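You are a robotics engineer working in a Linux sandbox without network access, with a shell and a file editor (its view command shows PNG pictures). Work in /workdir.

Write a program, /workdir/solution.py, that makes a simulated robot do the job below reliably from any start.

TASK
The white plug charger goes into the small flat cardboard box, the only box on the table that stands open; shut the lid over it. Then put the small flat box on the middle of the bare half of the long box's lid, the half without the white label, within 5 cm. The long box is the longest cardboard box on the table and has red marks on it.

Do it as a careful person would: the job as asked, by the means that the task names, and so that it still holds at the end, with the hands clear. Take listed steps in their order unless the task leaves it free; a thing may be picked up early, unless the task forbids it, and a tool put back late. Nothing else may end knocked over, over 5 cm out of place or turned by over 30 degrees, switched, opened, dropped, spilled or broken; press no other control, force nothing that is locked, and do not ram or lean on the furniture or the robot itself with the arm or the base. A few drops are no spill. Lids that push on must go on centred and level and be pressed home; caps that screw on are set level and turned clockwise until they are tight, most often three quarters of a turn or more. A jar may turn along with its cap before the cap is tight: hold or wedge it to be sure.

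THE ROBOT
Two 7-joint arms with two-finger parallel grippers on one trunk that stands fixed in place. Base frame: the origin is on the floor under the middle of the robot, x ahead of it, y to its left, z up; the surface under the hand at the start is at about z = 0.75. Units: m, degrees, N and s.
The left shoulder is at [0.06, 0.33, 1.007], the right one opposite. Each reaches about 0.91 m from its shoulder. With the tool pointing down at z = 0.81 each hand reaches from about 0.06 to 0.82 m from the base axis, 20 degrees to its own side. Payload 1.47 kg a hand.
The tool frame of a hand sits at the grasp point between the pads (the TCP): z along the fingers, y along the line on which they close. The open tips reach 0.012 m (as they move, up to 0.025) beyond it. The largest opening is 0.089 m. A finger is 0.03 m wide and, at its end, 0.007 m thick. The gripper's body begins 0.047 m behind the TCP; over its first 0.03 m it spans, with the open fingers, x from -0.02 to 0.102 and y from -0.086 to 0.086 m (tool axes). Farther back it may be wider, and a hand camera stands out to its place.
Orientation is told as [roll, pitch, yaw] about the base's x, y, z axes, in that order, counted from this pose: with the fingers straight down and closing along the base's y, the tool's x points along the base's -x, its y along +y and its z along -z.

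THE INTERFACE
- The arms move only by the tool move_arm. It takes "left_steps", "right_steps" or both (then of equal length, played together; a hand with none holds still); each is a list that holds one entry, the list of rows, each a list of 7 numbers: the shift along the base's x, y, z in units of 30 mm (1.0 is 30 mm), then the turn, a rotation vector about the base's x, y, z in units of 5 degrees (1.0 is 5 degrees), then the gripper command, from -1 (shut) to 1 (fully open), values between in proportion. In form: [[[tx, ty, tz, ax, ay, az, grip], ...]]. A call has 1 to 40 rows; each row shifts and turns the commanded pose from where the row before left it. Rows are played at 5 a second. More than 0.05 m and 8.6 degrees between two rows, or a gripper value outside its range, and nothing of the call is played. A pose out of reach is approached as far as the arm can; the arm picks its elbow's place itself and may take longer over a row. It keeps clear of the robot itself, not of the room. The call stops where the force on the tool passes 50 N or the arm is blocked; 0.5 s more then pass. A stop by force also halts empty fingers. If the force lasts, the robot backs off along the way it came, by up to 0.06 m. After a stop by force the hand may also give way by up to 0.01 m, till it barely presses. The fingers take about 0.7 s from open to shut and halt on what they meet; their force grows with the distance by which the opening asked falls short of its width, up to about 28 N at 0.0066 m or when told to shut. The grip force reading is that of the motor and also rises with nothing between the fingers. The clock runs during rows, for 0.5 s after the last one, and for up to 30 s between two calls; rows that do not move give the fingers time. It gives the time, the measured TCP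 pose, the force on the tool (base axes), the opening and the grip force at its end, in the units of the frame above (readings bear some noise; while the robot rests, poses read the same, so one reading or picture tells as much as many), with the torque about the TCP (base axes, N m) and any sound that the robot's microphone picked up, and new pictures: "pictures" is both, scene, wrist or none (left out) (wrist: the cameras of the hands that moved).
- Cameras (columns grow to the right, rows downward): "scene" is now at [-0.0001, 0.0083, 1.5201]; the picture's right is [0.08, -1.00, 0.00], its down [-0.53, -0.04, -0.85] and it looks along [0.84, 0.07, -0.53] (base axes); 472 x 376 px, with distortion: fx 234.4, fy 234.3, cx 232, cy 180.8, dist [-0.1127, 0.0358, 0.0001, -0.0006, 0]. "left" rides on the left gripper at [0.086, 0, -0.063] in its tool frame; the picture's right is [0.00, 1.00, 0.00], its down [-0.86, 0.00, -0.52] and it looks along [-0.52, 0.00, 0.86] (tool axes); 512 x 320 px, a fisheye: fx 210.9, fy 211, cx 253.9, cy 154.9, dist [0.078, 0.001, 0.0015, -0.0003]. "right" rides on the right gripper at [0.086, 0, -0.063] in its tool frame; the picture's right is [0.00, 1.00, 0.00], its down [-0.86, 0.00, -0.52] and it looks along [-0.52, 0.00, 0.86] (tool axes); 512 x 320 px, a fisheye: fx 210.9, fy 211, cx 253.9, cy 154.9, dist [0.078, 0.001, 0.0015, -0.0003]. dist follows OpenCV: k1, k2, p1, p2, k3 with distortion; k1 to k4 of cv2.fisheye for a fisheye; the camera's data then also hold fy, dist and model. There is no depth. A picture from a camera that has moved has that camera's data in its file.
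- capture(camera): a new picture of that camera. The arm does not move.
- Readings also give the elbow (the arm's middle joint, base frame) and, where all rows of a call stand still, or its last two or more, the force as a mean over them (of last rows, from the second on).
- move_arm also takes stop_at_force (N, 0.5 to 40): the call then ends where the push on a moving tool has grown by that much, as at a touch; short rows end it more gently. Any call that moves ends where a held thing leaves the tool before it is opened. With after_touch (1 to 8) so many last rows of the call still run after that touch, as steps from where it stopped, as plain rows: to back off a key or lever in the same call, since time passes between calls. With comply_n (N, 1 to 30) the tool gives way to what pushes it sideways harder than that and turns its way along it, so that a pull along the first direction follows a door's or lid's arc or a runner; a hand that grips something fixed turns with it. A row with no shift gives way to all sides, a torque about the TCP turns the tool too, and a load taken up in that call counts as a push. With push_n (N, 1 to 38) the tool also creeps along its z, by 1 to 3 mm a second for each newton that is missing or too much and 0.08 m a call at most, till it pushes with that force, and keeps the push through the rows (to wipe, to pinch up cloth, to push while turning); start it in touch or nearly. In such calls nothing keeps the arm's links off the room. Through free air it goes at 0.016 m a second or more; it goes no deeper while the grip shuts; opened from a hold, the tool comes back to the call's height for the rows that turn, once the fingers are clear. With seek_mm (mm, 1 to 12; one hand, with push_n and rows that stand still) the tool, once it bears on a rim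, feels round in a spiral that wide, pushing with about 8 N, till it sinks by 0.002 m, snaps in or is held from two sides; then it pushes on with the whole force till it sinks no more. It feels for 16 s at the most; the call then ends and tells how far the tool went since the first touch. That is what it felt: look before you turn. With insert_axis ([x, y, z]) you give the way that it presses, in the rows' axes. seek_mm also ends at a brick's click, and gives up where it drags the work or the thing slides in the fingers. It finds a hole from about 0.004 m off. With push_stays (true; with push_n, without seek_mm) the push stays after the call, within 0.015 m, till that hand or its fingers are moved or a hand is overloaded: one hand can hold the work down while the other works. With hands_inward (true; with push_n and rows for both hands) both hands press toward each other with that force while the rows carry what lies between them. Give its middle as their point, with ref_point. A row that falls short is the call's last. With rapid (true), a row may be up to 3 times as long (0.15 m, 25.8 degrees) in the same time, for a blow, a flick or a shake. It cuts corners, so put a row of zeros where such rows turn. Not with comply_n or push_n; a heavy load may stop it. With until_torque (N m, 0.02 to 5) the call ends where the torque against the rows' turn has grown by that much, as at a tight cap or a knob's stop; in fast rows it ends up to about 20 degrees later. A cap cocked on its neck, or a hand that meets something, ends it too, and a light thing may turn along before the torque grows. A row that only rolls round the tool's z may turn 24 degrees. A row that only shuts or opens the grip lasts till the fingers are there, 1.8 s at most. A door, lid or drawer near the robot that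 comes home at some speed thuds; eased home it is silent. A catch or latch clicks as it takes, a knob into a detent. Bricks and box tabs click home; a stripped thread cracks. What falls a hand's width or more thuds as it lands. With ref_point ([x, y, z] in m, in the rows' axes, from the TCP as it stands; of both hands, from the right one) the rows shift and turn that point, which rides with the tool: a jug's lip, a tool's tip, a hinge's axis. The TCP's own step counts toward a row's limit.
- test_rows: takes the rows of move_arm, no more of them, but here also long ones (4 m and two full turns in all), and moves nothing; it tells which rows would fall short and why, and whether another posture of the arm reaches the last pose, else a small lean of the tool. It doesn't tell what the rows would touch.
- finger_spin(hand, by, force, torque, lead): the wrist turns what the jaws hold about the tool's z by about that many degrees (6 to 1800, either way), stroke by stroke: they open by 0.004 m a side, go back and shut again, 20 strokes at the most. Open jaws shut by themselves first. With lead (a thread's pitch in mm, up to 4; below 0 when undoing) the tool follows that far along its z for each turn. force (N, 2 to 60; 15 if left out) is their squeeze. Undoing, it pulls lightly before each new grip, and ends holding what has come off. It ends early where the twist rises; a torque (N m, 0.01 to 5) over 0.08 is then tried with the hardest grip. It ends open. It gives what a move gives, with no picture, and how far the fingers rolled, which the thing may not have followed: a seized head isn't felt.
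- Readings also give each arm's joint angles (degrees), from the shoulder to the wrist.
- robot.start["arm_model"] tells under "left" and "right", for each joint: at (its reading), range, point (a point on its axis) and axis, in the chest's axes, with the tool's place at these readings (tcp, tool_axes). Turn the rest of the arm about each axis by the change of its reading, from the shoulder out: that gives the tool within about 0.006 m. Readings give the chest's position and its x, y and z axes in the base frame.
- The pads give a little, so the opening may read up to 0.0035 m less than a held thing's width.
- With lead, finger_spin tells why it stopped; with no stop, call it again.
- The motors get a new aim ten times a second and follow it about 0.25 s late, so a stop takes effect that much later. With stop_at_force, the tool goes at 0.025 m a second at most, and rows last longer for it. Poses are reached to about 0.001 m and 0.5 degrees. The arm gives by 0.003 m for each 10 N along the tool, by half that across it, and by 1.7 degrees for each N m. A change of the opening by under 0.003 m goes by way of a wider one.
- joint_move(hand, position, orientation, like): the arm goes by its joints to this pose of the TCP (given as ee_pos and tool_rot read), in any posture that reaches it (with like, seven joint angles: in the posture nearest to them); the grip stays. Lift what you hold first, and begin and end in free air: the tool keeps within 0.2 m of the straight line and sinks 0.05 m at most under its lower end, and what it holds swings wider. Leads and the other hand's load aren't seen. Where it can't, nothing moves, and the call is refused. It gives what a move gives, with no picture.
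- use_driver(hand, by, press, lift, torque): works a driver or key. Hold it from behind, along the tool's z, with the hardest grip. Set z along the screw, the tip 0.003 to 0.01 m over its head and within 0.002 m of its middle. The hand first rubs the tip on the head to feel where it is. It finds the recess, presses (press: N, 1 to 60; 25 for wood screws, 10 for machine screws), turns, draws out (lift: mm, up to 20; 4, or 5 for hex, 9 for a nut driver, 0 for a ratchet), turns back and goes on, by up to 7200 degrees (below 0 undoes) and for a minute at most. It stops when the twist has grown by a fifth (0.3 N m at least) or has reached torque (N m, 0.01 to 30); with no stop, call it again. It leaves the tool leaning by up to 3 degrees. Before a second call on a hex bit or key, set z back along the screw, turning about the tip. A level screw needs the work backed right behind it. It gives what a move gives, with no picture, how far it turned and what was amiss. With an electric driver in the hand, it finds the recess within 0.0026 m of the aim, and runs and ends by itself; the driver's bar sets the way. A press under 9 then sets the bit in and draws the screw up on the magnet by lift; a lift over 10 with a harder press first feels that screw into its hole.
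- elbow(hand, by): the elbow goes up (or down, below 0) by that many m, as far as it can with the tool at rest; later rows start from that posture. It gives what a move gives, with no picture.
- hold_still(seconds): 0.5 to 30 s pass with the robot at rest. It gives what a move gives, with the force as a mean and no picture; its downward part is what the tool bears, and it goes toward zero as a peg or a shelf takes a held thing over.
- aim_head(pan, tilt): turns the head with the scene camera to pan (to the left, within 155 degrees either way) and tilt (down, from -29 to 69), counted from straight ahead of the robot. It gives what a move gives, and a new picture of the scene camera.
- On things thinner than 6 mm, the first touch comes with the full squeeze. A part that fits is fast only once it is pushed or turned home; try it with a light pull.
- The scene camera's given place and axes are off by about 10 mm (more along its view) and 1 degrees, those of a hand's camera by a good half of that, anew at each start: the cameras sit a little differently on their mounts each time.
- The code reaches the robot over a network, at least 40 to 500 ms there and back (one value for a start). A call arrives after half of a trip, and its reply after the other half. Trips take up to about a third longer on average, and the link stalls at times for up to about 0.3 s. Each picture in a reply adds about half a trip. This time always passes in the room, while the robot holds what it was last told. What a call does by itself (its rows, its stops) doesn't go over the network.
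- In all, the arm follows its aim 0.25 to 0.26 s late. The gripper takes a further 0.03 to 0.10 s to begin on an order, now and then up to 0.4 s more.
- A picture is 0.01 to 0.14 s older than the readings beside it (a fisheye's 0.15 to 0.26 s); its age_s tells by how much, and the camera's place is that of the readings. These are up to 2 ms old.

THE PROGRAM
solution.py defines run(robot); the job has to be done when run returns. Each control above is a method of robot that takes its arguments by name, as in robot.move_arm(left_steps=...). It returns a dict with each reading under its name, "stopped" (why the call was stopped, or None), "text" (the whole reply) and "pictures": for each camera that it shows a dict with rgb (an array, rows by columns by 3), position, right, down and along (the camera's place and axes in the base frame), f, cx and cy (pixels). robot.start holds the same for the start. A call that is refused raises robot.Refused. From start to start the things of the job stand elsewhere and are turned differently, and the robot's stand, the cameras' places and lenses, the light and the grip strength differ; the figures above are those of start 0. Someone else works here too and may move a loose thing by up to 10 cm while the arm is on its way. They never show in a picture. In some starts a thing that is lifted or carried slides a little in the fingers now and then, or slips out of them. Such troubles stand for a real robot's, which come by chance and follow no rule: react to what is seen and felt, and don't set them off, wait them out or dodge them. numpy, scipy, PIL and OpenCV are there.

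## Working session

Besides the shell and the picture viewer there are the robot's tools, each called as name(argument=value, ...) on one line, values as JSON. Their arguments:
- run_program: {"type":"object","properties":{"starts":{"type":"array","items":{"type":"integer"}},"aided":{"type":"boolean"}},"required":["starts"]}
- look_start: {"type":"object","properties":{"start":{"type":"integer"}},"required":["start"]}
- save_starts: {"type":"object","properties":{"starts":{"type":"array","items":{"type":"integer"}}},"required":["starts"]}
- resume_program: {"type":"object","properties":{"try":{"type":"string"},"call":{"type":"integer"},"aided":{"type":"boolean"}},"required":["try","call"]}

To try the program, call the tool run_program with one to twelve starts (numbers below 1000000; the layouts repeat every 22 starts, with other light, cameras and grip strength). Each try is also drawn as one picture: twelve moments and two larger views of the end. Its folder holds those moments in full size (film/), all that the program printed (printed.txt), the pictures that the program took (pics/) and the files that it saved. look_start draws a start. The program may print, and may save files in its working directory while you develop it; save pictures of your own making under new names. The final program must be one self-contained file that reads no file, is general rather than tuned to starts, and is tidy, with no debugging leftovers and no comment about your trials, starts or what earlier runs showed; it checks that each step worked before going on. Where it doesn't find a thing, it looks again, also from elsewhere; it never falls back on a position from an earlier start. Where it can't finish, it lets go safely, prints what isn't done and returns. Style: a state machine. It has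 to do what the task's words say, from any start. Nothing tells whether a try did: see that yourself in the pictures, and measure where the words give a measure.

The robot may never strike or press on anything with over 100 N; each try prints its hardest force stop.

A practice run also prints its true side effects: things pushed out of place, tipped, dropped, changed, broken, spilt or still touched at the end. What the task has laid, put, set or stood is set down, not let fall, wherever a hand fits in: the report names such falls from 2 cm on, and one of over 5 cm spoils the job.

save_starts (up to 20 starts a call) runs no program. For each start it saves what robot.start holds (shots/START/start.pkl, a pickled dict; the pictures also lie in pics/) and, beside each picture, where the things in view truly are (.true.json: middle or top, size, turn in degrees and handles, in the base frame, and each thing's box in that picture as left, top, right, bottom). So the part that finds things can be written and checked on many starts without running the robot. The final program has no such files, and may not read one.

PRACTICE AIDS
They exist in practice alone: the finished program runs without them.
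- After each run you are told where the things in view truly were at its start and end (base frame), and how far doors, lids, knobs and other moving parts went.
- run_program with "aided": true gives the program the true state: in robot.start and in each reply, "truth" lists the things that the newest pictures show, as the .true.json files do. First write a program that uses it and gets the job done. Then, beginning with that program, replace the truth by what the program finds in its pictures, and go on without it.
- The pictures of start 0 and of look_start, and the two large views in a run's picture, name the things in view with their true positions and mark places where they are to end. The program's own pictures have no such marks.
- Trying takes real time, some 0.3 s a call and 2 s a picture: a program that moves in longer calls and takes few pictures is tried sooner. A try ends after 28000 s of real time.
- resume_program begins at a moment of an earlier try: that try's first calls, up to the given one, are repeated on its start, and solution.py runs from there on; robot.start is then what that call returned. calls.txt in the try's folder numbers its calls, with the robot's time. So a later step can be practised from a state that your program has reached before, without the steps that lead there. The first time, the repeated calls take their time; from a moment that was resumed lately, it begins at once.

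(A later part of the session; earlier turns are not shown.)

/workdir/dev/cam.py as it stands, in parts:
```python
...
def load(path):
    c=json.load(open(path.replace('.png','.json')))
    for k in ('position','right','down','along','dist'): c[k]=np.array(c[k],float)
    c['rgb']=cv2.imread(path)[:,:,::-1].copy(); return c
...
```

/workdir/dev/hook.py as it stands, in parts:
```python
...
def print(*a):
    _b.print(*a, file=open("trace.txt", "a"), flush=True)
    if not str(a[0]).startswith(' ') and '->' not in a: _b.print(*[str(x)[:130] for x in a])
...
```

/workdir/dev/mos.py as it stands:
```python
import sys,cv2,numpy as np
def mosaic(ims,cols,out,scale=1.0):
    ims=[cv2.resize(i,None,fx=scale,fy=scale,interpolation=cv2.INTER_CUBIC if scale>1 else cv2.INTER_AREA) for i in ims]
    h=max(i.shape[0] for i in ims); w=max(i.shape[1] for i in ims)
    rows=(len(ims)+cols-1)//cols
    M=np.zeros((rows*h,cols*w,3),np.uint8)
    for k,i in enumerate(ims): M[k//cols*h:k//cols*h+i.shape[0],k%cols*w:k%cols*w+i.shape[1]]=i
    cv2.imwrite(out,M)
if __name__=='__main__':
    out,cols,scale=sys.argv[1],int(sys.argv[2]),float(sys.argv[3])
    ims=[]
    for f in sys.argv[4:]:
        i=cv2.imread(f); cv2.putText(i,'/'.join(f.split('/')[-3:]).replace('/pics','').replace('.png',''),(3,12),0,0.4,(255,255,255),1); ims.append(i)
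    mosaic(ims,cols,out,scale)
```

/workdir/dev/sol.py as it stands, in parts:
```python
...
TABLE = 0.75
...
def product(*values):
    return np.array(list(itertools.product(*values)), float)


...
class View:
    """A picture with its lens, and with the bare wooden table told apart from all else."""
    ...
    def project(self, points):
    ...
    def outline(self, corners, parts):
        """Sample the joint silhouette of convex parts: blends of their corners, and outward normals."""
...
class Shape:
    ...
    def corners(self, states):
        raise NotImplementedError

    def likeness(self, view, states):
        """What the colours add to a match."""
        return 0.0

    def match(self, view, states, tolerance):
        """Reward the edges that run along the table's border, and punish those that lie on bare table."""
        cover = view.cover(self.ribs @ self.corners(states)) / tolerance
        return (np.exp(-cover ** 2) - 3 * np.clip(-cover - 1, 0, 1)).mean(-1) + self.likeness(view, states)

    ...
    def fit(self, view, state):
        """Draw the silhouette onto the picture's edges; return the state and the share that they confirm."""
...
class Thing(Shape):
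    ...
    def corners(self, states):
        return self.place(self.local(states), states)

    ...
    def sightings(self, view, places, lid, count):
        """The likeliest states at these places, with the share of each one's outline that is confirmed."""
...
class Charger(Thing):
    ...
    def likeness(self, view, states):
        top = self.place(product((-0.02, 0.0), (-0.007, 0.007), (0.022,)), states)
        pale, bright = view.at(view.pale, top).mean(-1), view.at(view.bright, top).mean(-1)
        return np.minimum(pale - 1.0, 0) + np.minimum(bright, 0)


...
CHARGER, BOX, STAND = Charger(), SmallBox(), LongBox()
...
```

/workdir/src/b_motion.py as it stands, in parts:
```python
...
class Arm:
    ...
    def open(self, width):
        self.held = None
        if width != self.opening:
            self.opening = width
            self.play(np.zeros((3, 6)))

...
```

```bash
cd /workdir && cat src/c_job.py; cat dev/hook.py; cat dev/build.sh dev/tr.sh
```

```text
# ---------------------------------------------------------------- the job

LIFTS_AND_BOWS = [*itertools.product((0.02, 0.07, 0.1), (0, -0.09, 0.09, -0.18, 0.18)), (0.155, 0)]
BOX_SPOTS = ((0.56, 0.0), (0.5, -0.08), (0.48, 0.06), (0.62, 0.06))
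CHARGER_SPOTS = ((0.55, -0.3), (0.48, -0.4), (0.45, -0.25), (0.62, -0.2))
LOOKOUTS = product((0.5, 0.78), (0.15, -0.15, -0.45))
ATTEMPTS = 8


class State(Enum):
    SURVEY = auto()
    FIND_BOX = auto()
    FIND_CHARGER = auto()
    PACK = auto()
    FETCH_CHARGER = auto()
    MOVE_BOX = auto()
    SHUT = auto()
    FIND_STAND = auto()
    STACK = auto()
    CHECK = auto()
    DONE = auto()
    GIVE_UP = auto()


class Job:
    """The state machine: each state is the method of its name, and returns the next state."""

    def __init__(self, robot):
        self.robot = robot
        self.arms = [Arm(robot, hand) for hand in REST]
        self.active = None
        self.overview = self.clutter = None
        self.known = {}
        self.trail = []
        self.packed = self.closed = self.stacked = False
        self.visits = Counter()

    def run(self):
        state = State.SURVEY
        while state not in (State.DONE, State.GIVE_UP):
            self.visits[state] += 1
            if self.visits[state] > ATTEMPTS * (3 if state is State.FIND_BOX else 1):
                break
            try:
                state = getattr(self, state.name.lower())()
            except Setback as setback:
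                print(f"{state.name}: {setback}")
                self.let_go()
                state = State.SURVEY
        self.report()

    def report(self):
        steps = (("the charger is not in the small box", self.packed), ("the lid is not shut", self.closed),
                 ("the small box is not on the long box", self.stacked))
        undone = [words for words, done in steps if not done]
        print("Not done: " + "; ".join(undone) + "." if undone else "The job is done.")

    # states

    def survey(self):
        """Take both arms out of the way and look over the table with the head camera."""
        for arm in self.arms:
            arm.rest()
        self.active = None
        pan = -5 + 4 * ((self.visits[State.SURVEY] % 3) - 1)
        self.overview = View(self.robot.aim_head(pan=pan, tilt=48)["pictures"]["scene"])
        self.clutter = Clutter()
        self.clutter.carve(self.overview, doubt=6)
        self.known = {}
        return State.FIND_BOX

    def find_box(self):
        view = self.find(BOX, lid=0 if self.closed else 95)
        lid = self.known[BOX][4]
        if lid > 80:
            self.packed, self.closed = BOX.filled(view, self.known[BOX]), False
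        if not self.packed:
            return State.FIND_CHARGER if lid > 80 else State.GIVE_UP
        self.closed = self.closed and lid < 15
        return State.FIND_STAND if self.closed else State.SHUT

    def find_charger(self):
        self.find(CHARGER)
        return State.PACK

    def pack(self):
        """Lay the charger crosswise into the box, coming in over the front wall."""
        box, charger = self.known[BOX], self.known[CHARGER]
        options = []
        for grasp in charger_grasps():
            target = np.r_[box[:2], box[2] + BOX.floor, box[3] + 90 - grasp.heading, 0]
            options += carries(CHARGER, charger, [target], [grasp], lead=0.09, rise=0.063)
        plan = self.plan(options, without=CHARGER)
        if plan is None:
            pick_ups = carries(CHARGER, charger, [charger], charger_grasps())
            awkward_box = self.plan(pick_ups, without=CHARGER) and not self.box_is_handy()
            return State.MOVE_BOX if awkward_box else State.FETCH_CHARGER
        self.carry(plan, receiver=BOX)
        del self.known[CHARGER]
        return State.FIND_BOX

    def fetch_charger(self):
        """Bring the charger to where it can be grasped for packing."""
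        source = self.known[CHARGER]
        targets = [np.array([*spot, TABLE, yaw, 0]) for spot in CHARGER_SPOTS for yaw in (20, 60, 200, 240)]
        self.relocate(CHARGER, carries(CHARGER, source, targets, rough_charger_grasps(), most_turn=100))
        return State.FIND_CHARGER

    def move_box(self):
        """Bring the box to where both hands can work on it."""
        yaws, grasps = ((0, 180), shut_box_grasps()) if self.closed else ((0, -30), open_box_grasps())
        source = self.known[BOX]
        targets = [np.array([*spot, TABLE, yaw, source[4]]) for spot in BOX_SPOTS for yaw in yaws]
        self.relocate(BOX, carries(BOX, source, targets, grasps))
        return State.FIND_BOX

    def shut(self):
        """Swing the lid down and press it home."""
        options = [Sweep(self.known[BOX], heading, pitch) for heading in range(0, 360, 30) for pitch in (0, 15, 30)]
        plan = self.plan(options, without=BOX)
        if plan is None:
            return State.MOVE_BOX
        arm, sweep = plan.arm, plan.option
        self.approach(plan)
        for pose in sweep.swinging():
            arm.move(pose, 0.004, stop_at_force=8)
        home = sweep.against(0)
        height = arm.touch(home, 7)
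        self.leave(arm)
        self.closed = height is not None and height < 0.003
        self.known[BOX][4] = 0
        return State.FIND_BOX

    def find_stand(self):
        self.find(STAND)
        return State.STACK

    def stack(self):
        """Set the shut box on the bare half of the long box's lid."""
        stand = self.known[STAND]
        targets = [np.r_[STAND.bare_middle(stand), stand[3] + yaw, 0] for yaw in range(0, 360, 90)]
        plan = self.plan(carries(BOX, self.known[BOX], targets, shut_box_grasps(), lead=0.16, rise=0.042), without=BOX)
        if plan is None:
            return State.MOVE_BOX
        self.carry(plan)
        return State.CHECK

    def check(self):
        """See that the box lies where it was set down, and take the hand away."""
        if BOX.stray(self.look(self.active), self.known[BOX]) > 0.035:
            raise Setback("the small box does not lie where it was set down")
        self.active.rest()
        self.stacked = True
        return State.DONE

    # looking

    def find(self, thing, lid=0):
        """Find a thing's exact state with a hand camera, and return the picture that shows it."""
        last = self.known.pop(thing, None)
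        guesses = thing.guesses(self.overview, lid) if last is None else [last]
        if last is None and self.visits[State.SURVEY] > 2:
            guesses += [np.array([*spot, TABLE, 0, lid]) for spot in LOOKOUTS]
        for guess in guesses:
            for arm in self.vantages(guess):
                view = self.look(arm)
                state = thing.locate(view, guess)
                if state is not None and np.linalg.norm(state[:2] - view.position[:2]) < 0.13 + 0.12 * (thing is STAND):
                    self.known[thing] = state
                    return view
                guess = guess if state is None else state
        raise Setback(f"the {thing.name} was not found")

    def vantages(self, spot):
        """Bring a hand camera over a spot, from one side after another."""
        if self.active and np.linalg.norm(self.active.pose()[:2] - spot[:2]) < 0.1:
            yield self.active
        used = []
        for _ in range(2):
            headings = [heading for heading in range(-120, 121, 20) if all(abs(heading - h) > 50 for h in used)]
            plan = self.plan([Glance(spot, heading, pitch, back, cost) for heading in headings
                              for pitch, back, cost in ((31, 0.06, 0), (42, 0.08, 1), (48, 0.14, 3))])
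            if plan:
                used.append(plan.option.pose[3])
                self.engage(plan)
                yield plan.arm

    def look(self, arm):
        view = arm.look()
        self.clutter.carve(view, doubt=2)
        return view

    def confirm(self, arm, thing):
        """Look at a known thing again, and return the small correction to its state."""
        before = self.known[thing]
        state = thing.locate(self.look(arm), before)
        if state is None:
            raise Setback(f"the {thing.name} is no longer in sight")
        change = state - before
        change[3] = wrap(change[3])
        if np.linalg.norm(change[:2]) > 0.015 or abs(change[3]) > 8 or abs(change[4]) > 15:
            raise Setback(f"the {thing.name} has moved")
        self.known[thing] = before + change
        return change

    def box_is_handy(self):
        box = self.known[BOX]
        return np.linalg.norm(BOX_SPOTS - box[:2], axis=1).min() < 0.02 and abs(wrap(box[3] + 15)) < 25

    # handling

    def plan(self, options, without=None):
        clouds = [thing.place(thing.cloud(state), state) for thing, state in self.known.items() if thing is not without]
        return choose(self.arms, options, cKDTree(np.vstack(clouds + [self.clutter.cloud(self.known)])), self.active)

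    def engage(self, plan):
        """Rest the other arm and bring this one to the plan's first pose."""
        if self.active not in (None, plan.arm):
            self.active.rest()
        self.active = plan.arm
        plan.arm.travel(plan.option.poses()[0], plan.joints)
        plan.arm.open(OPEN)

    def approach(self, plan):
        """Near the plan's thing, looking at it afresh from each pose on the way."""
        arm, way = plan.arm, plan.option
        self.engage(plan)
        for index in range(len(way.approach())):
            if index:
                arm.move(way.approach()[index])
            way.source = way.source + self.confirm(arm, way.thing)
            arm.open(way.opening)

    def carry(self, plan, receiver=None):
        arm, way = plan.arm, plan.option
        self.approach(plan)
        above, take = way.taking()
        arm.move(above)
        arm.move(take, 0.005, stop_at_force=5)
        arm.grasp(way.grasp.widths)
        self.trail = [take]
        for pose in way.carrying():
            arm.move(pose, 0.018)
            self.trail.append(pose)
        if receiver:
            way.target = way.target + self.confirm(arm, receiver) * (1, 1, 0, 1, 0)
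        above, put = way.putting()
        arm.move(above, 0.018)
        self.trail.append(above)
        height = arm.touch(put, 5)
        if height is None or height > SAG:
            raise Setback(f"the {way.thing.name} did not come to rest at the height expected")
        arm.open(way.opening)
        self.known[way.thing] = way.target
        self.leave(arm)

    def relocate(self, thing, options):
        plan = self.plan(options, without=thing)
        if plan is None:
            raise Setback(f"no hand can reach the {thing.name}")
        self.carry(plan)

    @staticmethod
    def leave(arm):
        for pose in way_out(arm.pose()):
            arm.move(pose)

    def let_go(self):
        """After a setback: put back what is still held, free the fingers and rise clear of the table."""
        arm = self.active
        if arm is None:
            return
        with suppress(Setback):
            if arm.held and self.trail:
                for pose in self.trail[:0:-1]:
                    arm.move(pose, 0.018)
                arm.touch(self.trail[0], 5)
        self.trail, arm.held = [], None
        with suppress(Setback):
            arm.open(max(arm.opening, min(OPEN, arm.read("grip_width") + 0.012)))
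            if arm.pose()[2] < CRUISE - 0.01:
                self.leave(arm)


def carries(thing, source, targets, grasps, lead=0.0, rise=0.02, most_turn=270):
    """All ways to bring a thing to one of the targets, turning it either way round."""
    options = []
    for target, grasp, (lift, bow), round_trip in itertools.product(targets, grasps, LIFTS_AND_BOWS, (-360, 0, 360)):
        turn = wrap(target[3] - source[3]) + round_trip
        if abs(turn) <= most_turn:
            goal = np.r_[target[:3], source[3] + turn, target[4]]
            options.append(Carry(thing, source, goal, grasp, lift, bow, lead, rise if lead else lift))
    return options


def run(robot):
    Job(robot).run()


# ---- dev hook
import pickle as _pk, time as _tm
class _Proxy:
    def __init__(s, robot): s.r = robot; s.start = robot.start; s.Refused = robot.Refused; s.n = 0; s.log = []; s.last = robot.start
    def __getattr__(s, name):
        def f(**kw):
            out = getattr(s.r, name)(**kw); s.n += 1; s.last = out; s.log.append((s.n, name, kw, out))
            extra = [l for l in out['text'].split('\n') if 'heard' in l or 'lean' in l]
            if out['stopped'] or extra: print('   call', s.n, name, (out['stopped'] or '').replace('the force on the tool changed by as much as was asked','FORCE').replace("; the commanded pose now lies on the row's line, as far along as the tool got",''), extra or '')
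            return out
        return f
import builtins as _b

def print(*a):
    _b.print(*a, file=open("trace.txt", "a"), flush=True)
    if not str(a[0]).startswith(' ') and '->' not in a: _b.print(*[str(x)[:130] for x in a])
def run(robot):
    p = _Proxy(robot); job = Job(p); np.set_printoptions(precision=4, suppress=True, linewidth=200)
    def wrapm(obj, name, show):
        g = getattr(obj, name)
        def f(*a, **k):
            t = _tm.process_time(); o = g(*a, **k); show(a, o, _tm.process_time() - t); return o
        setattr(obj, name, f)
    for st in State:
        if hasattr(job, st.name.lower()):
            wrapm(job, st.name.lower(), lambda a, o, t, st=st: print(st.name, '->', o.name, 'call', p.n, 't %.0f' % p.last['time'], 'cpu %.1f' % t))
    names = {CHARGER: 'plug charger', BOX: 'small flat box', STAND: 'long box'}
    for th in names:
        def show(a, o, t, th=th):
            T = [x for x in p.last.get('truth', []) if x['name'] == names[th] and 'centre' in x]
            e = '' if not T or o is None else 'err %.1f %.1f %.1f' % (*(1000 * (o[:2] - T[0]['centre'][:2])), wrap(o[3] - T[0]['yaw'] - 90 * (th is STAND)))
            print('   see', p.n, th.name, o, e)
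        wrapm(th, 'locate', show)
    wrapm(BOX, 'stray', lambda a, o, t: print('   stray', o))
    def showplan(a, o, t):
        if isinstance(a[0][0], Glance): return
        w = o and o.option
        print('   plan', len(a[0]), '%.1fs' % t, o and (o.arm.hand, (w.grasp[1:4], w.lift, w.target.round(2).tolist()) if isinstance(w, Carry) else (w.heading, w.pitch), np.degrees(o.joints).round().tolist()))
    wrapm(job, 'plan', showplan)
    for arm in job.arms:
        wrapm(arm, 'touch', lambda a, o, t, arm=arm: print('   touch', p.n, o, arm.read('ft_force')))
        wrapm(arm, 'grasp', lambda a, o, t, arm=arm: print('   grasp', p.n, arm.read('grip_width'), arm.read('finger_force')))
    try: job.run()
    finally: _pk.dump((p.log, {a.hand: a.camera_offset for a in job.arms}), open('log.pkl', 'wb'))
#!/bin/bash
cd /workdir; cat src/a_vision.py src/b_motion.py src/c_job.py > dev/sol.py
if [ "$1" = final ]; then cp dev/sol.py solution.py; else cat dev/sol.py dev/hook.py > solution.py; fi
python3 -c "import sys; sys.path.insert(0,'/workdir'); import solution"; wc -l dev/sol.py
#!/bin/bash
for d in "$@"; do for f in /workdir/runs/$d*/trace.txt; do echo "== $f"; grep -v "^   call.*FORCE $\|^   call.*FORCE \[" $f | sed 's/  */ /g; s/small box/box/; s/ cpu.*//; s/0.056999999999999995/.057/' | cut -c1-170; done; done
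```

```bash
cd /workdir && dev/tr.sh 010_start0 010_start3; ls runs/010_start0/pics | head -50; cat dev/data.py dev/calls.py
```

```text
== /workdir/runs/010_start0/trace.txt
SURVEY -> FIND_BOX call 3 t 8
 see 5 box [ 0.7293 -0.0954 0.75 84.7704 95.1564] err 0.3 -0.4 -0.2
FIND_BOX -> FIND_CHARGER call 5 t 12
 see 7 charger None 
 see 10 charger None 
 see 12 charger None 
 see 14 charger None 
FIND_CHARGER: the charger was not found
SURVEY -> FIND_BOX call 16 t 37
 see 18 box [ 0.7289 -0.0955 0.75 84.8029 95.09 ] err -0.1 -0.5 -0.2
FIND_BOX -> FIND_CHARGER call 18 t 41
 see 20 charger [ 0.8396 -0.3468 0.75 134.6518 0. ] err 0.6 0.2 -0.3
FIND_CHARGER -> PACK call 20 t 46
 plan 288 0.6s None
 plan 192 0.3s ('right', ((180, 35, .057), 0.02, [0.84, -0.35, 0.75, 134.65, 0.0]), [17.0, 41.0, -12.0, 70.0, -26.0, 51.0, 68.0])
PACK -> MOVE_BOX call 20 t 46
 plan 1152 0.3s ('right', ((0, 25, 0.024), 0.02, [0.62, 0.06, 0.75, 0.0, 95.09]), [2.0, 55.0, 9.0, 40.0, 18.0, 80.0, -80.0])
 see 22 box [ 0.7296 -0.0962 0.75 84.7656 95.1323] err 0.6 -1.2 -0.2
 see 25 box [ 0.7288 -0.0961 0.75 85.1211 94.9082] err -0.2 -1.1 0.1
 grasp 28 0.0027 24.3
 touch 35 0.00040373226319956323 [1. 0.3 0.8]
MOVE_BOX -> FIND_BOX call 38 t 84
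 see 39 box [ 0.6224 0.0601 0.75 -0.2803 95.2653] err 0.4 -0.9 -0.3
FIND_BOX -> FIND_CHARGER call 39 t 84
 see 42 charger [ 0.8391 -0.3472 0.75 135.3872 0. ] err 0.1 -0.2 0.4
FIND_CHARGER -> PACK call 42 t 90
 plan 288 0.7s ('right', ((180, 35, .057), 0.02, [0.62, 0.06, 0.75, 269.72, 0.0]), [39.0, 50.0, -49.0, 72.0, 10.0, 47.0, 49.0])
 see 44 charger [ 0.8396 -0.3471 0.75 135.6618 0. ] err 0.6 -0.1 0.7
 see 47 charger [ 0.8392 -0.3467 0.75 135.0363 0. ] err 0.2 0.3 0.0
 grasp 50 0.0361 27.8
 see 55 box [ 0.6226 0.0604 0.75 -0.2875 95.1768] err 0.6 -0.6 -0.3
 touch 58 -0.00056053176502735 [ 0.1 -1.1 1. ]
PACK -> FIND_BOX call 61 t 130
 see 62 box [ 0.6223 0.0598 0.75 -0.5044 94.6769] err 0.3 -1.2 -0.5
FIND_BOX -> SHUT call 62 t 131
 plan 36 0.3s ('left', (270, 0), [22.0, 24.0, -5.0, 84.0, 2.0, 73.0, -74.0])
 see 65 box [ 0.6243 0.0638 0.75 0.018 94.2796] err 2.3 2.8 0.0
 call 74 move_arm ['heard: click']
 touch 75 -0.0003983708805439523 [-0.3 -0.8 0.6]
SHUT -> FIND_BOX call 77 t 166
 see 78 box [ 0.6242 0.064 0.75 0.6762 -1.6424] err 2.2 4.0 0.7
FIND_BOX -> FIND_STAND call 78 t 167
 see 81 long box None 
 see 85 long box None 
 see 88 long box [ 0.9697 0.056 0.75 -6.9635 0. ] err 23.7 -101.0 -2.0
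FIND_STAND -> STACK call 88 t 188
 plan 768 2.7s None
STACK -> MOVE_BOX call 88 t 188
 plan 1536 0.7s ('left', ((0, 30, 0.089), 0.02, [0.62, 0.06, 0.75, -0.0, -1.64]), [40.0, 4.0, -9.0, 123.0, -30.0, 31.0, 56.0])
 see 90 box [ 0.6209 0.0606 0.75 0.2669 -5.21 ] err -1.1 0.6 0.3
 see 92 box [ 0.6208 0.061 0.75 0.4471 -2.2883] err -1.2 1.0 0.4
 grasp 95 0.0815 27.2
 touch 102 0.0019263296222273851 [-0.4 -0.1 0.5]
MOVE_BOX -> FIND_BOX call 105 t 219
 see 106 box [ 0.6197 0.0601 0.75 0.123 -4.662 ] err -1.3 0.1 0.1
FIND_BOX -> FIND_STAND call 106 t 220
 see 108 long box [ 0.945 0.1576 0.75 354.8191 0. ] err -1.0 0.6 -0.2
FIND_STAND -> STACK call 108 t 223
 plan 768 0.8s ('left', ((0, 38, 0.089), 0.02, [0.88, 0.16, 0.83, -5.18, 0.0]), [71.0, 2.0, -40.0, 128.0, -47.0, 24.0, 71.0])
 see 110 box [ 0.6201 0.0603 0.75 0.0696 -7.5718] err -0.9 0.3 0.1
 see 112 box [ 0.6202 0.0604 0.75 0.1492 -2.9106] err -0.8 0.4 0.1
 grasp 115 0.0814 28.2
 touch 122 0.0017974245708211045 [-0.2 -0.5 0.9]
STACK -> CHECK call 125 t 258
 stray 0.0018027756377321368
CHECK -> DONE call 127 t 261
The job is done.
== /workdir/runs/010_start3/trace.txt
SURVEY -> FIND_BOX call 3 t 8
 see 5 box [ 0.5479 0.1292 0.75 86.4416 94.2889] err -2.1 -0.8 -0.6
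FIND_BOX -> FIND_CHARGER call 5 t 14
 see 7 charger [ 0.7278 -0.0671 0.75 78.9067 0. ] err -1.2 -0.1 -0.1
FIND_CHARGER -> PACK call 7 t 18
 plan 288 0.7s None
 plan 192 0.4s ('right', ((0, 35, .057), 0.02, [0.73, -0.07, 0.75, 78.91, 0.0]), [-2.0, 34.0, 12.0, 79.0, 31.0, 59.0, -86.0])
PACK -> MOVE_BOX call 7 t 18
 plan 1152 0.6s ('right', ((0, 10, 0.024), 0.02, [0.56, 0.0, 0.75, 0.0, 94.29]), [16.0, 34.0, 26.0, 77.0, -7.0, 66.0, -47.0])
 see 9 box [ 0.5498 0.1286 0.75 86.3791 94.608 ] err -0.2 -1.4 -0.6
 see 12 box [ 0.5496 0.1288 0.75 86.5442 95.0207] err -0.4 -1.2 -0.5
 grasp 15 0.0 22.5
 touch 22 None [0.7 0.2 0.2]
MOVE_BOX: the box did not come to rest at the height expected
 touch 29 None [ 0.5 -1. 0.6]
SURVEY -> FIND_BOX call 34 t 78
 see 37 box [ 0.5431 0.2136 0.75 102.9279 94.2992] err -1.9 -1.4 -1.1
FIND_BOX -> FIND_CHARGER call 37 t 86
 see 39 charger [ 0.7275 -0.0671 0.75 78.8213 0. ] err -1.5 -0.1 -0.2
FIND_CHARGER -> PACK call 39 t 90
 plan 288 0.7s None
 plan 192 0.4s ('right', ((0, 35, .057), 0.02, [0.73, -0.07, 0.75, 78.82, 0.0]), [-2.0, 34.0, 12.0, 79.0, 31.0, 59.0, -86.0])
PACK -> MOVE_BOX call 39 t 90
 plan 1536 0.4s ('right', ((0, 25, 0.024), 0.02, [0.62, 0.06, 0.75, 0.0, 94.3]), [31.0, 48.0, 8.0, 54.0, 18.0, 69.0, -72.0])
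 see 41 box [ 0.5445 0.2136 0.75 102.7691 94.6883] err -0.5 -1.4 -1.2
 see 44 box [ 0.5446 0.2137 0.75 102.9926 94.6551] err -0.4 -1.3 -1.0
 grasp 47 0.0029 24.5
 touch 54 0.00040373226319956323 [-0.2 -0.1 1. ]
MOVE_BOX -> FIND_BOX call 57 t 132
 see 58 box [ 0.6215 0.0607 0.75 -0.7224 95.0894] err -0.5 -0.3 -0.7
FIND_BOX -> FIND_CHARGER call 58 t 133
 see 61 charger [ 0.7276 -0.0673 0.75 78.8009 0. ] err -1.4 -0.3 -0.2
FIND_CHARGER -> PACK call 61 t 138
 plan 288 0.8s ('right', ((0, 35, .057), 0.02, [0.62, 0.06, 0.75, 89.28, 0.0]), [-2.0, 34.0, 12.0, 79.0, 31.0, 59.0, -86.0])
 see 63 charger [ 0.7282 -0.0684 0.75 78.9878 0. ] err -0.8 -1.4 -0.0
 see 66 charger [ 0.7288 -0.0683 0.75 78.8436 0. ] err -0.2 -1.3 -0.2
 grasp 69 0.036 27.8
 see 74 box [ 0.6226 0.0599 0.75 -0.6139 96.6897] err 0.6 -1.1 -0.6
 touch 77 0.0009393990931196861 [-1.2 -0.1 0.4]
PACK -> FIND_BOX call 80 t 179
 see 81 box [ 0.6216 0.0594 0.75 -0.8245 95.0067] err -0.4 -1.6 -0.8
FIND_BOX -> SHUT call 81 t 180
 plan 36 0.3s ('left', (270, 0), [22.0, 24.0, -5.0, 84.0, 2.0, 73.0, -74.0])
 see 84 box [ 0.6216 0.0608 0.75 -0.548 95.1441] err -0.4 -0.2 -0.5
 call 93 move_arm ['heard: click']
 touch 94 -0.0004978966673615526 [-0.9 -0.1 0.8]
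SHUT -> FIND_BOX call 96 t 217
 see 97 box [ 0.6235 0.0594 0.75 -0.1316 -0.8873] err 0.5 1.4 -0.1
FIND_BOX -> FIND_STAND call 97 t 218
 see 100 long box [ 0.9463 0.1645 0.75 -1.0278 0. ] err 0.3 7.5 4.0
FIND_STAND -> STACK call 100 t 224
 plan 768 0.8s ('left', ((0, 38, 0.089), 0.02, [0.88, 0.17, 0.83, -1.03, 0.0]), [72.0, 3.0, -41.0, 127.0, -46.0, 24.0, 70.0])
 see 102 box [ 0.623 0.0583 0.75 -0.1414 -3.1251] err -0.0 0.3 -0.1
 see 104 box [ 0.6223 0.0582 0.75 -0.2457 -2.3709] err -0.7 0.2 -0.2
 grasp 107 0.082 27.8
 touch 114 0.0011971429389847632 [ 0. -0.7 1. ]
STACK -> CHECK call 117 t 261
 stray 0.0011180339887499361
CHECK -> DONE call 119 t 265
The job is done.
000_left.json
000_left.png
000_right.json
000_right.png
000_scene.json
000_scene.png
004_scene.json
004_scene.png
006_right.json
006_right.png
009_right.json
009_right.png
013_left.json
013_left.png
015_left.json
015_left.png
018_left.json
018_left.png
021_scene.json
021_scene.png
023_right.json
023_right.png
026_right.json
026_right.png
028_right.json
028_right.png
032_right.json
032_right.png
050_right.json
050_right.png
054_right.json
054_right.png
057_right.json
057_right.png
061_right.json
061_right.png
071_right.json
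071_right.png
080_right.json
080_right.png
084_left.json
084_left.png
100_left.json
100_left.png
104_left.json
104_left.png
108_right.json
108_right.png
112_left.json
112_left.png
import pickle, glob, numpy as np
def logs(pats=('runs/007_*','runs/008_*')):
    for p in pats:
        for d in sorted(glob.glob('/workdir/'+p)):
            for i,(tag,r) in enumerate(pickle.load(open(d+'/log.pkl','rb'))):
                for cam,pic in r['pictures'].items():
                    yield d.split('/')[-1],i,tag,cam,pic,r
def truth(r, name):
    for t in r.get('truth', []):
        if t['name'] == name and ('centre' in t or 'bare' in name): return t
import sys,pickle,glob,numpy as np
np.set_printoptions(precision=4,suppress=True,linewidth=200)
log,_=pickle.load(open(glob.glob('/workdir/runs/%s*/log.pkl'%sys.argv[1])[0],'rb'))
for n,name,kw,r in log:
    if int(sys.argv[2])<=n<=int(sys.argv[3]):
        h=kw.get('hand') or ('left' if 'left_steps' in kw else 'right'); rows=kw.get(h+'_steps',[[]])[0]
        print(n,name[:5],h[0],len(rows),kw.get('stop_at_force',''),'t%.0f'%r['time'],r[h+'_ee_pos'],r[h+'_tool_rot'],'F',r[h+'_ft_force'],'w',r[h+'_grip_width'],(r['stopped'] or '')[:60], [l for l in r['text'].split('\n') if 'heard' in l] or '')
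```

```bash
cd /workdir && python3 dev/calls.py 010_start3 9 30; python3 - <<'E'
import pickle,numpy as np
log,_=pickle.load(open('runs/010_start3/log.pkl','rb'))
for n,name,kw,r in log[:40]:
    T=[t for t in r.get('truth',[]) if t['name']=='small flat box']
    if T: print(n,name,T[0].get('centre'),T[0].get('yaw'))
E
python3 dev/mos.py /tmp/m.png 2 2 runs/010_start0/pics/004_scene.png runs/010_start0/pics/021_scene.png
```

```text
9 move_ r 2  t23 [0.5826, 0.0572, 0.9594] [-0.1, 9.8, -93.8] F [0.2, 0.5, 0.2] w 0.089  
10 move_ r 3  t25 [0.5826, 0.0572, 0.9593] [-0.1, 9.8, -93.8] F [-0.1, 0.8, 0.3] w 0.0234  
11 move_ r 6  t27 [0.5863, 0.0869, 0.867] [0.2, 10.1, -93.3] F [0.8, 0.0, -0.3] w 0.0234  
12 move_ r 2  t28 [0.5862, 0.0869, 0.8671] [0.2, 10.1, -93.3] F [0.0, 0.1, 1.2] w 0.0234  
13 move_ r 5  t32 [0.5875, 0.1258, 0.8305] [0.2, 10.1, -93.3] F [1.3, 0.5, -1.2] w 0.0234  
14 move_ r 11 5 t36 [0.5891, 0.1264, 0.7856] [-0.4, 10.1, -93.8] F [-0.3, 0.1, 0.5] w 0.0234  
15 move_ r 3  t37 [0.5891, 0.1264, 0.7857] [-0.4, 10.1, -93.9] F [-0.2, 0.2, -0.1] w 0.0  
16 move_ r 4  t38 [0.5884, 0.1265, 0.8066] [-0.1, 10.1, -93.3] F [0.0, 0.2, -0.5] w 0.0  
17 move_ r 12  t42 [0.6628, 0.028, 0.8062] [0.1, 9.9, -136.7] F [0.5, -0.1, 0.1] w 0.0  
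18 move_ r 12  t45 [0.5606, -0.0387, 0.8059] [0.1, 10.1, 180.0] F [1.1, 0.4, -0.6] w 0.0  
19 move_ r 3  t46 [0.5598, -0.0389, 0.806] [0.1, 10.1, 180.0] F [-0.5, 1.0, -0.3] w 0.0  
20 move_ r 3  t47 [0.5604, -0.0394, 0.8064] [0.1, 9.6, 180.0] F [0.4, -0.1, 0.9] w 0.0  
21 move_ r 5 5 t49 [0.5595, -0.0391, 0.7944] [-0.4, 10.1, 179.9] F [-0.1, -0.3, -0.3] w 0.0  
22 move_ r 19 5 t53 [0.5597, -0.0389, 0.7773] [0.1, 10.1, 180.0] F [0.7, 0.2, 0.2] w 0.0  
23 move_ r 4  t55 [0.5596, -0.0389, 0.8065] [0.1, 10.1, 180.0] F [0.0, -0.4, 0.0] w 0.0  
24 move_ r 3  t56 [0.5596, -0.039, 0.8064] [0.1, 10.1, 179.9] F [0.6, 0.6, -0.3] w 0.0  
25 move_ r 3  t57 [0.5607, -0.039, 0.8064] [0.0, 9.6, -179.6] F [-0.1, 0.0, -0.4] w 0.0  
26 move_ r 12  t60 [0.6632, 0.0289, 0.8063] [-0.2, 10.1, -137.1] F [0.1, -0.4, 0.2] w 0.0  
27 move_ r 12  t63 [0.5879, 0.1262, 0.8058] [0.1, 10.0, -93.5] F [1.0, -0.3, -0.2] w 0.0  
28 move_ r 5 5 t65 [0.5884, 0.1264, 0.7942] [0.1, 10.0, -93.0] F [-0.3, -0.1, 0.4] w 0.0  
29 move_ r 19 5 t70 [0.5886, 0.1263, 0.7781] [0.1, 10.0, -93.5] F [0.5, -1.0, 0.6] w 0.0  
30 move_ r 3  t71 [0.5886, 0.1263, 0.7781] [0.1, 10.0, -93.5] F [-0.4, -0.1, 0.7] w 0.0119  
1 joint_move None 87.0
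2 joint_move None 87.0
3 aim_head None 87.0
4 joint_move None 87.0
5 move_arm None 87.0
6 joint_move None 87.0
7 move_arm None 87.0
8 joint_move None 87.0
9 move_arm None 87.0
10 move_arm None 87.0
11 move_arm None 87.0
12 move_arm None 87.0
13 move_arm None 104.0
14 move_arm None 104.0
15 move_arm None 104.0
16 move_arm None 104.0
17 move_arm None 104.0
18 move_arm None 104.0
19 move_arm None 104.0
20 move_arm None 104.0
21 move_arm None 104.0
22 move_arm None 104.0
23 move_arm None 104.0
24 move_arm None 104.0
25 move_arm None 104.0
26 move_arm None 104.0
27 move_arm None 104.0
28 move_arm None 104.0
29 move_arm None 104.0
30 move_arm None 104.0
31 move_arm None 104.0
32 move_arm None 104.0
33 joint_move None 104.0
34 aim_head None 104.0
35 joint_move None 104.0
36 move_arm None 104.0
37 move_arm None 104.0
38 joint_move None 104.0
39 move_arm None 104.0
40 joint_move None 104.0
```

View /tmp/m.png

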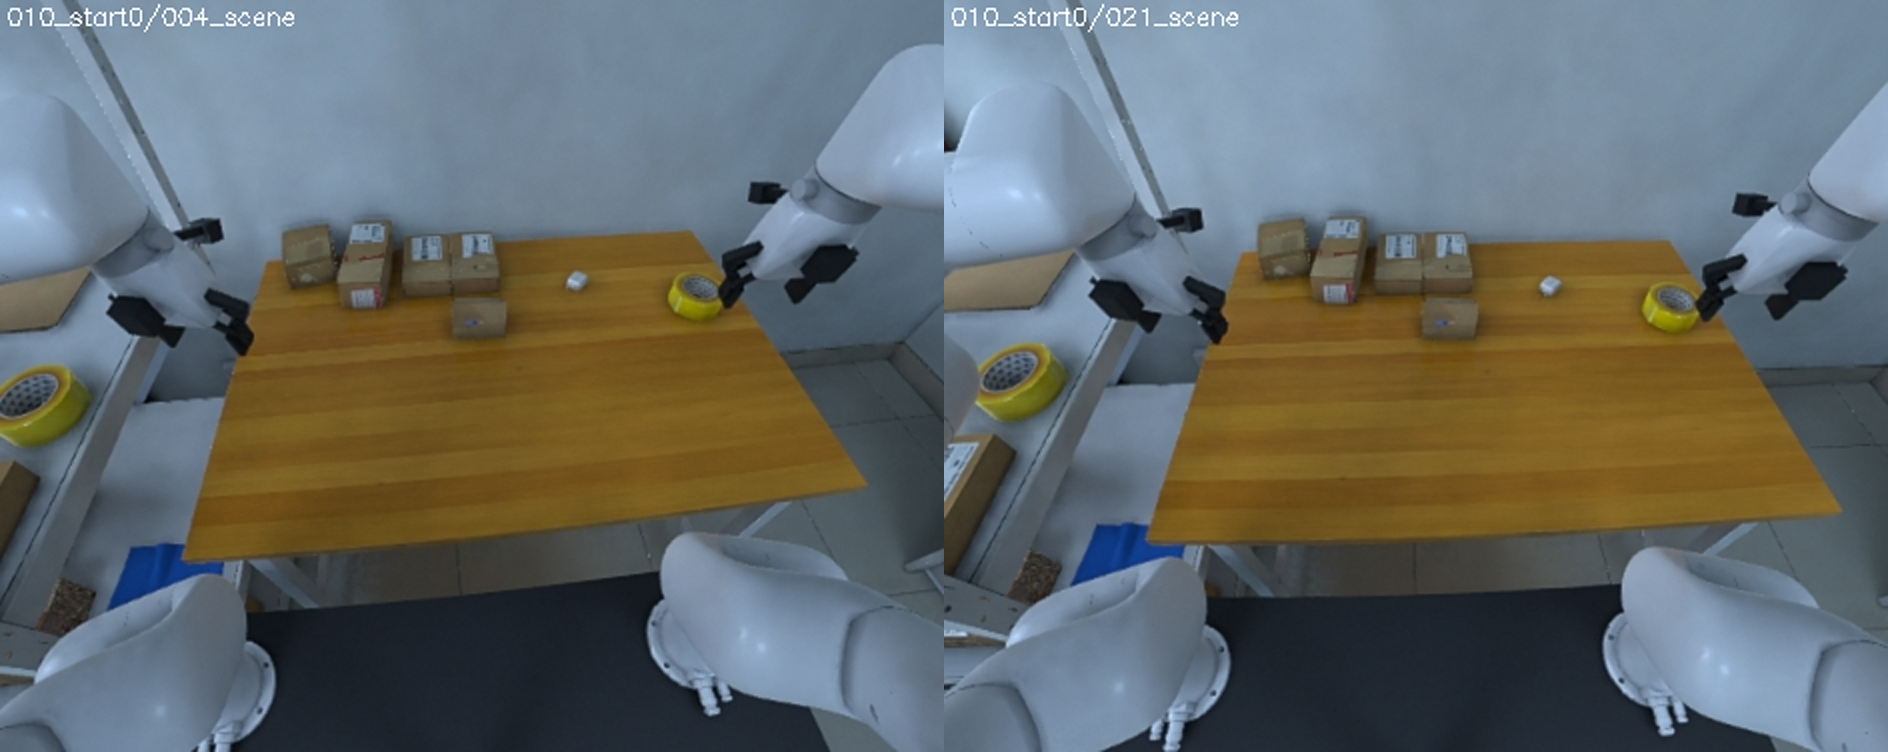

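```bash
cd /workdir && cat > dev/data2.py <<'E'
import pickle, glob, numpy as np
def runs(*pats):
    for p in pats:
        for d in sorted(glob.glob('/workdir/runs/'+p)):
            try: log,off=pickle.load(open(d+'/log.pkl','rb'))
            except Exception as e: continue
            yield d.split('/')[-1],log,off
def tr(r,name):
    T=[t for t in r.get('truth',[]) if t['name']==name and 'centre' in t]
    return T[0] if T else None
E
cat > /tmp/t1.py <<'E'
import sys; sys.path.insert(0,'/workdir/dev')
from sol import *; from data2 import *
np.set_printoptions(precision=3,suppress=True,linewidth=200)
for name,log,off in runs('010_start0'):
  for n,nm,kw,r in log:
    if nm=='aim_head':
        v=View(r['pictures']['scene'])
        print(n,[ (t['name'],t.get('centre'),t.get('yaw')) for t in r['truth']])
        places = product(np.arange(0.3, 1.05, 0.0125), np.arange(-0.7, 0.45, 0.0125), (TABLE,))
        for th in (CHARGER,STAND):
            f=th.sightings(v,places,0,12)
            for s,sh in f: print(th.name,s,round(sh,2),round(th.match(v,s,0.006),2),round(float(th.likeness(v,s)),2))
        s=np.array([0.839,-0.347,0.75,135,0]); s2,sh=CHARGER.fit(v,s); print('true',s2,sh,CHARGER.match(v,s2,0.006),CHARGER.match(v,s2,0.012),CHARGER.likeness(v,s2))
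        cv2.imwrite('/tmp/d%d.png'%n,cv2.resize(np.hstack([np.clip(v.depth*20+128,0,255),np.clip(v.pale*100+50,0,255),np.clip(v.bright*100+128,0,255)]).astype(np.uint8)[90:200],None,fx=1.4,fy=1.4))
E
python3 /tmp/t1.py
```

```text
3 [('plug charger', [0.839, -0.347, 0.762], 135.0), ('small flat box lid', [0.687, -0.092, 0.828], None), ('small flat box', [0.729, -0.095, 0.767], 85.0), ('bare front half of the long box lid', None, -95.0), ('free end of the full spare tape roll', [0.424, 0.539, 0.984], None), ('full spare tape roll', [0.41, 0.6, 0.984], -90.0), ('twelve volt two amp adapter box lid', [0.2, 0.614, 1.008], None), ('twelve volt two amp adapter box', [0.2, 0.61, 0.984], -87.0)]
charger [  0.883  -0.365   0.75  158.685   0.   ] 0.75 0.13 0.0
charger [  0.898  -0.371   0.75  340.866   0.   ] 0.94 0.12 0.0
charger [  0.893  -0.377   0.75  295.812   0.   ] 0.81 0.15 0.0
charger [ 0.899 -0.369  0.75   5.235  0.   ] 0.68 0.2 0.0
charger [  0.86    0.157   0.75  219.804   0.   ] 0.68 0.04 0.0
charger [ 0.864  0.168  0.75  74.324  0.   ] 0.54 0.04 0.0
charger [  0.861   0.153   0.75  241.082   0.   ] 0.59 0.03 0.0
charger [  0.862   0.166   0.75  113.956   0.   ] 0.41 0.04 0.0
charger [  0.873   0.433   0.75  192.169   0.   ] 0.0 0.27 0.0
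charger [  1.047   0.416   0.75  195.704   0.   ] 0.0 0.23 0.0
charger [  1.038   0.404   0.75  289.995   0.   ] 0.0 0.19 -0.0
charger [  1.034   0.42    0.75  108.679   0.   ] 0.0 0.19 0.0
long box [ 0.97   0.145  0.75  -7.131  0.   ] 0.5 0.09 -0.12
long box [ 0.845 -0.113  0.75  -1.88   0.   ] 0.48 -0.03 -0.23
long box [  0.911   0.091   0.75  279.343   0.   ] 0.4 -0.17 -0.27
long box [ 0.975  0.101  0.75  56.596  0.   ] 0.27 -0.23 -0.29
long box [  0.931   0.091   0.75  311.975   0.   ] 0.28 -0.3 -0.27
long box [  0.929  -0.038   0.75  275.795   0.   ] 0.44 -0.57 -0.5
long box [0.996 0.025 0.75  7.779 0.   ] 0.42 -0.34 -0.41
true [  0.883  -0.364   0.75  138.481   0.   ] 0.9130434782608695 0.09939860248777331 0.42684323875903346 0.0
16 [('plug charger', [0.839, -0.347, 0.762], 135.0), ('small flat box', None, 85.0), ('small flat box lid', [0.687, -0.092, 0.828], None), ('small flat box', [0.729, -0.095, 0.767], 85.0), ('bare front half of the long box lid', None, -95.0), ('free end of the full spare tape roll', [0.424, 0.539, 0.984], None), ('full spare tape roll', [0.41, 0.6, 0.984], -90.0), ('twelve volt two amp adapter box lid', [0.2, 0.614, 1.008], None), ('twelve volt two amp adapter box', [0.2, 0.61, 0.984], -87.0)]
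charger [ 0.899 -0.366  0.75  11.288  0.   ] 0.58 0.18 0.0
charger [  0.9   -0.37   0.75 342.58   0.  ] 0.89 0.11 0.0
charger [  0.897  -0.376   0.75  302.201   0.   ] 0.84 0.11 0.0
charger [  0.885  -0.369   0.75  186.994   0.   ] 0.64 0.18 0.0
charger [  0.863   0.159   0.75  221.024   0.   ] 0.63 0.02 0.0
charger [ 0.868  0.17   0.75  72.829  0.   ] 0.54 0.02 0.0
charger [  0.862   0.157   0.75  249.561   0.   ] 0.59 0.03 0.0
charger [  0.864   0.168   0.75  119.084   0.   ] 0.52 0.03 0.0
charger [  0.862  -0.664   0.75  336.644   0.   ] 0.55 0.04 -0.02
charger [ 1.012  0.44   0.75  -1.607  0.   ] 0.0 0.29 0.0
charger [  0.469   0.433   0.75  184.267   0.   ] 0.0 0.28 0.0
charger [  0.955   0.315   0.75  239.802   0.   ] 0.46 0.1 -0.13
long box [  0.973   0.147   0.75  352.707   0.   ] 0.52 0.12 -0.08
long box [  0.847  -0.111   0.75  358.919   0.   ] 0.49 -0.01 -0.24
long box [  0.908   0.093   0.75  284.315   0.   ] 0.3 -0.37 -0.32
long box [ 0.979  0.1    0.75  57.048  0.   ] 0.24 -0.32 -0.38
long box [  0.932  -0.039   0.75  275.622   0.   ] 0.49 -0.53 -0.52
true [  0.886  -0.364   0.75  144.523   0.   ] 0.8695652173913043 0.09644705131072938 0.4165857799520572 0.0
```

```bash
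cd /workdir && ls shots; ls runs; cat dev/tscene.py | head -40
```

```text
0
1
10
2
3
4
5
6
7
8
9
002_start9
003_start9
004_start9
005_start9
006_start9
007_start3
007_start7
008_start0
008_start1
008_start10
008_start2
008_start29
008_start4
008_start5
008_start6
008_start8
008_start9
009_start2
010_start0
010_start3
010_start5
010_start6
from tcal import *
np.set_printoptions(precision=2)
SH={'box':SmallBox(),'charger':Charger(),'long':LongBox()}; NM={'box':'small flat box','charger':'plug charger','long':'long box'}
ALL=list(logs())
for d,i,tag,cam,pic,r in ALL:
    if tag=='scene':
        v=View(pic); line=d[4:]
        xy=product(np.arange(0.3,1.05,0.0125),np.arange(-0.7,0.45,0.0125),[0.75]); c=v.cover(xy+[0,0,0.015]); xy=xy[(c>0)&(c<0.07)]
        for k,sh in SH.items():
            t=next(truth(x[5],NM[k]) for x in ALL if x[0]==d and truth(x[5],NM[k])); T=np.array([*t['centre'][:2],0.75,t['yaw']+(90 if k=='long' else 0),95 if k=='box' else 0]); t0=time.time()
            st=np.array([np.r_[p,q,T[4]] for p in xy for q in np.arange(0,360,30 if k=='charger' else 15)])
            B=sh.search(v,st,np.array([.006,.006,0,6,0]),0.012); C=[]
            for b in B:
                if all(np.linalg.norm(b[:2]-c[0][:2])>0.04 for c in C) and len(C)<6:
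                    f,sup=sh.fit(v,b); C.append((b,sup,sh.likeness(v,b),sh.match(v,b,0.006)))
            C.sort(key=lambda c:-c[1]-c[3]); b=C[0]; e=b[0]-T; o=next((c for c in C[1:] if np.linalg.norm(c[0][:2]-T[:2])>0.1),(T*0,0,0,0))
            line+=' | %s %4.0f %4.0f %4.0f %.2f/%.2f/%.2f vs %.2f/%.2f/%.2f'%(k[:3],e[0]*1000,e[1]*1000,wrap(e[3]),*b[1:],*o[1:])
        print(line)
```

View /tmp/d3.png

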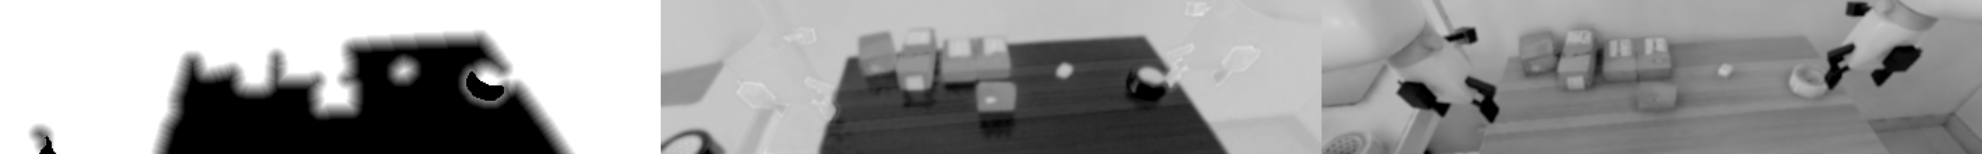

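```bash
cd /workdir && sed -n 1,30p dev/tcal.py; cat > /tmp/t2.py <<'E'
import sys; sys.path.insert(0,'/workdir/dev')
from sol import *; from data2 import *
np.set_printoptions(precision=3,suppress=True,linewidth=200)
def draw(img,v,th,s,col):
    c=th.corners(s); b,_=v.outline(c,th.parts)
    for p in v.project(b@c): cv2.circle(img,(int(round(p[0])),int(round(p[1]))),0,col,-1)
ims=[]
for pat,ns,fits in (('010_start0',(81,85,88,108),{88:[0.9697,0.056,.75,-6.96,0]}),('010_start3',(100,),{100:[0.9463,0.1645,.75,-1.03,0]}),('010_start5',None,{})):
  for name,log,off in runs(pat):
    T=next(tr(r,'long box') for _,_,_,r in log if tr(r,'long box')); T=np.array([*T['centre'][:2],.75,T['yaw']+90,0])
    for n,nm,kw,r in log:
        if ns is None:
            if not r['pictures'] or not tr(r,'long box') or 'scene' in r['pictures'] or len(ims)>=6: continue
            h=next(iter(r['pictures']))
            if np.linalg.norm(r['pictures'][h]['position'][:2]-T[:2])>0.25: continue
        elif n not in ns: continue
        h=next(iter(r['pictures'])); v=View(r['pictures'][h],off[h]); img=r['pictures'][h]['rgb'].copy()
        draw(img,v,STAND,T,(0,255,0))
        s,sh=STAND.fit(v,T); print(name,n,'true-start fit',s-T,round(sh,2),STAND.likeness(v,s),STAND.match(v,s,0.012))
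        if n in fits:
            s=np.array(fits[n]); draw(img,v,STAND,s,(255,0,255)); print('  accepted',STAND.fit(v,s)[1],STAND.likeness(v,s),STAND.match(v,s,0.012))
        ims.append(img)
cv2.imwrite('/tmp/m.png',np.vstack([np.hstack(ims[:3]),np.hstack(ims[3:6])])[...,::-1])
E
python3 /tmp/t2.py
```

```text
import sys,time; sys.path.insert(0,'/workdir/dev'); sys.path.insert(0,'/workdir/src')
from data import *; from a_vision import *; from mos import mosaic; from base import rpy
np.set_printoptions(precision=1,suppress=True,linewidth=200)
def draw(v,sh,st,s=3,pad=20):
    c=sh.corners(st); W,n=v.outline(c,sh.parts); uv=v.project(W@c); lo=np.maximum(uv.min(0).astype(int)-pad,0); hi=uv.max(0).astype(int)+pad
    im=v.lens['rgb'][lo[1]:hi[1],lo[0]:hi[0],::-1]; im=cv2.resize((255*(im/255)**0.6).astype(np.uint8),None,fx=s,fy=s,interpolation=cv2.INTER_CUBIC)
    for q in (uv-lo+0.5)*s-0.5: cv2.circle(im,(int(round(q[0])),int(round(q[1]))),1,(0,255,0),-1)
    return im
def calibrate(pic,r,cam):
    v=View(pic); f=Fingers(np.array(r[cam+'_ee_pos']),rpy(*r[cam+'_tool_rot']),r[cam+'_grip_width'])
    g=np.arange(-0.015,0.016,0.003)
    st=f.search(v,product(g,g,np.arange(-0.03,0.031,0.005))@v.axes,np.full(3,.002),0.003)[0]
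    m,s=f.fit(v,st); return -v.axes@m,s,v,f
if __name__=='__main__':
    D,M,P=pickle.load(open('/workdir/dev/ba.pkl','rb')); E=[]; ims=[]; out={}
    for d,i,tag,cam,pic,r in logs():
        if tag=='box':
            t=time.time(); m,s,v,f=calibrate(pic,r,cam); out[d,i]=m
            e=(m-M[d,cam][:3])*1000; E.append(np.r_[e,s*100])
            if i in(6,): print(d,cam,m*1000,e,'%.2f %.1fs'%(s,time.time()-t))
            if i==6 and len(ims)<4: ims.append(draw(v,f,-m@v.axes,3))
    E=np.array(E); print(E.mean(0),E.std(0),E.min(0),E.max(0)); mosaic(ims,2,'/tmp/a.png'); pickle.dump(out,open('/workdir/dev/cal.pkl','wb'))
010_start0 81 true-start fit [-0.    -0.    -0.    -0.771  0.   ] 0.46 0.0 0.345499632328913
010_start0 85 true-start fit [ 0.002 -0.001 -0.     0.257  0.   ] 0.56 -1.287385 -1.0372709213886886
010_start0 88 true-start fit [-0.019  0.004 -0.    -1.043  0.   ] 0.42 -0.14642125 0.008498794897108114
  accepted 0.19262295081967212 0.0 0.18449521548159306
010_start0 108 true-start fit [-0.001  0.001 -0.    -0.181  0.   ] 0.46 0.0 0.43940523223109723
010_start3 100 true-start fit [-0.    -0.001 -0.    -1.606  0.   ] 0.38 0.0 0.31412199023535653
  accepted 0.26573426573426573 0.0 0.30056652607026035
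010_start5 68 true-start fit [-0.     0.     0.    -1.375  0.   ] 0.4 0.0 0.32128916600908747
```

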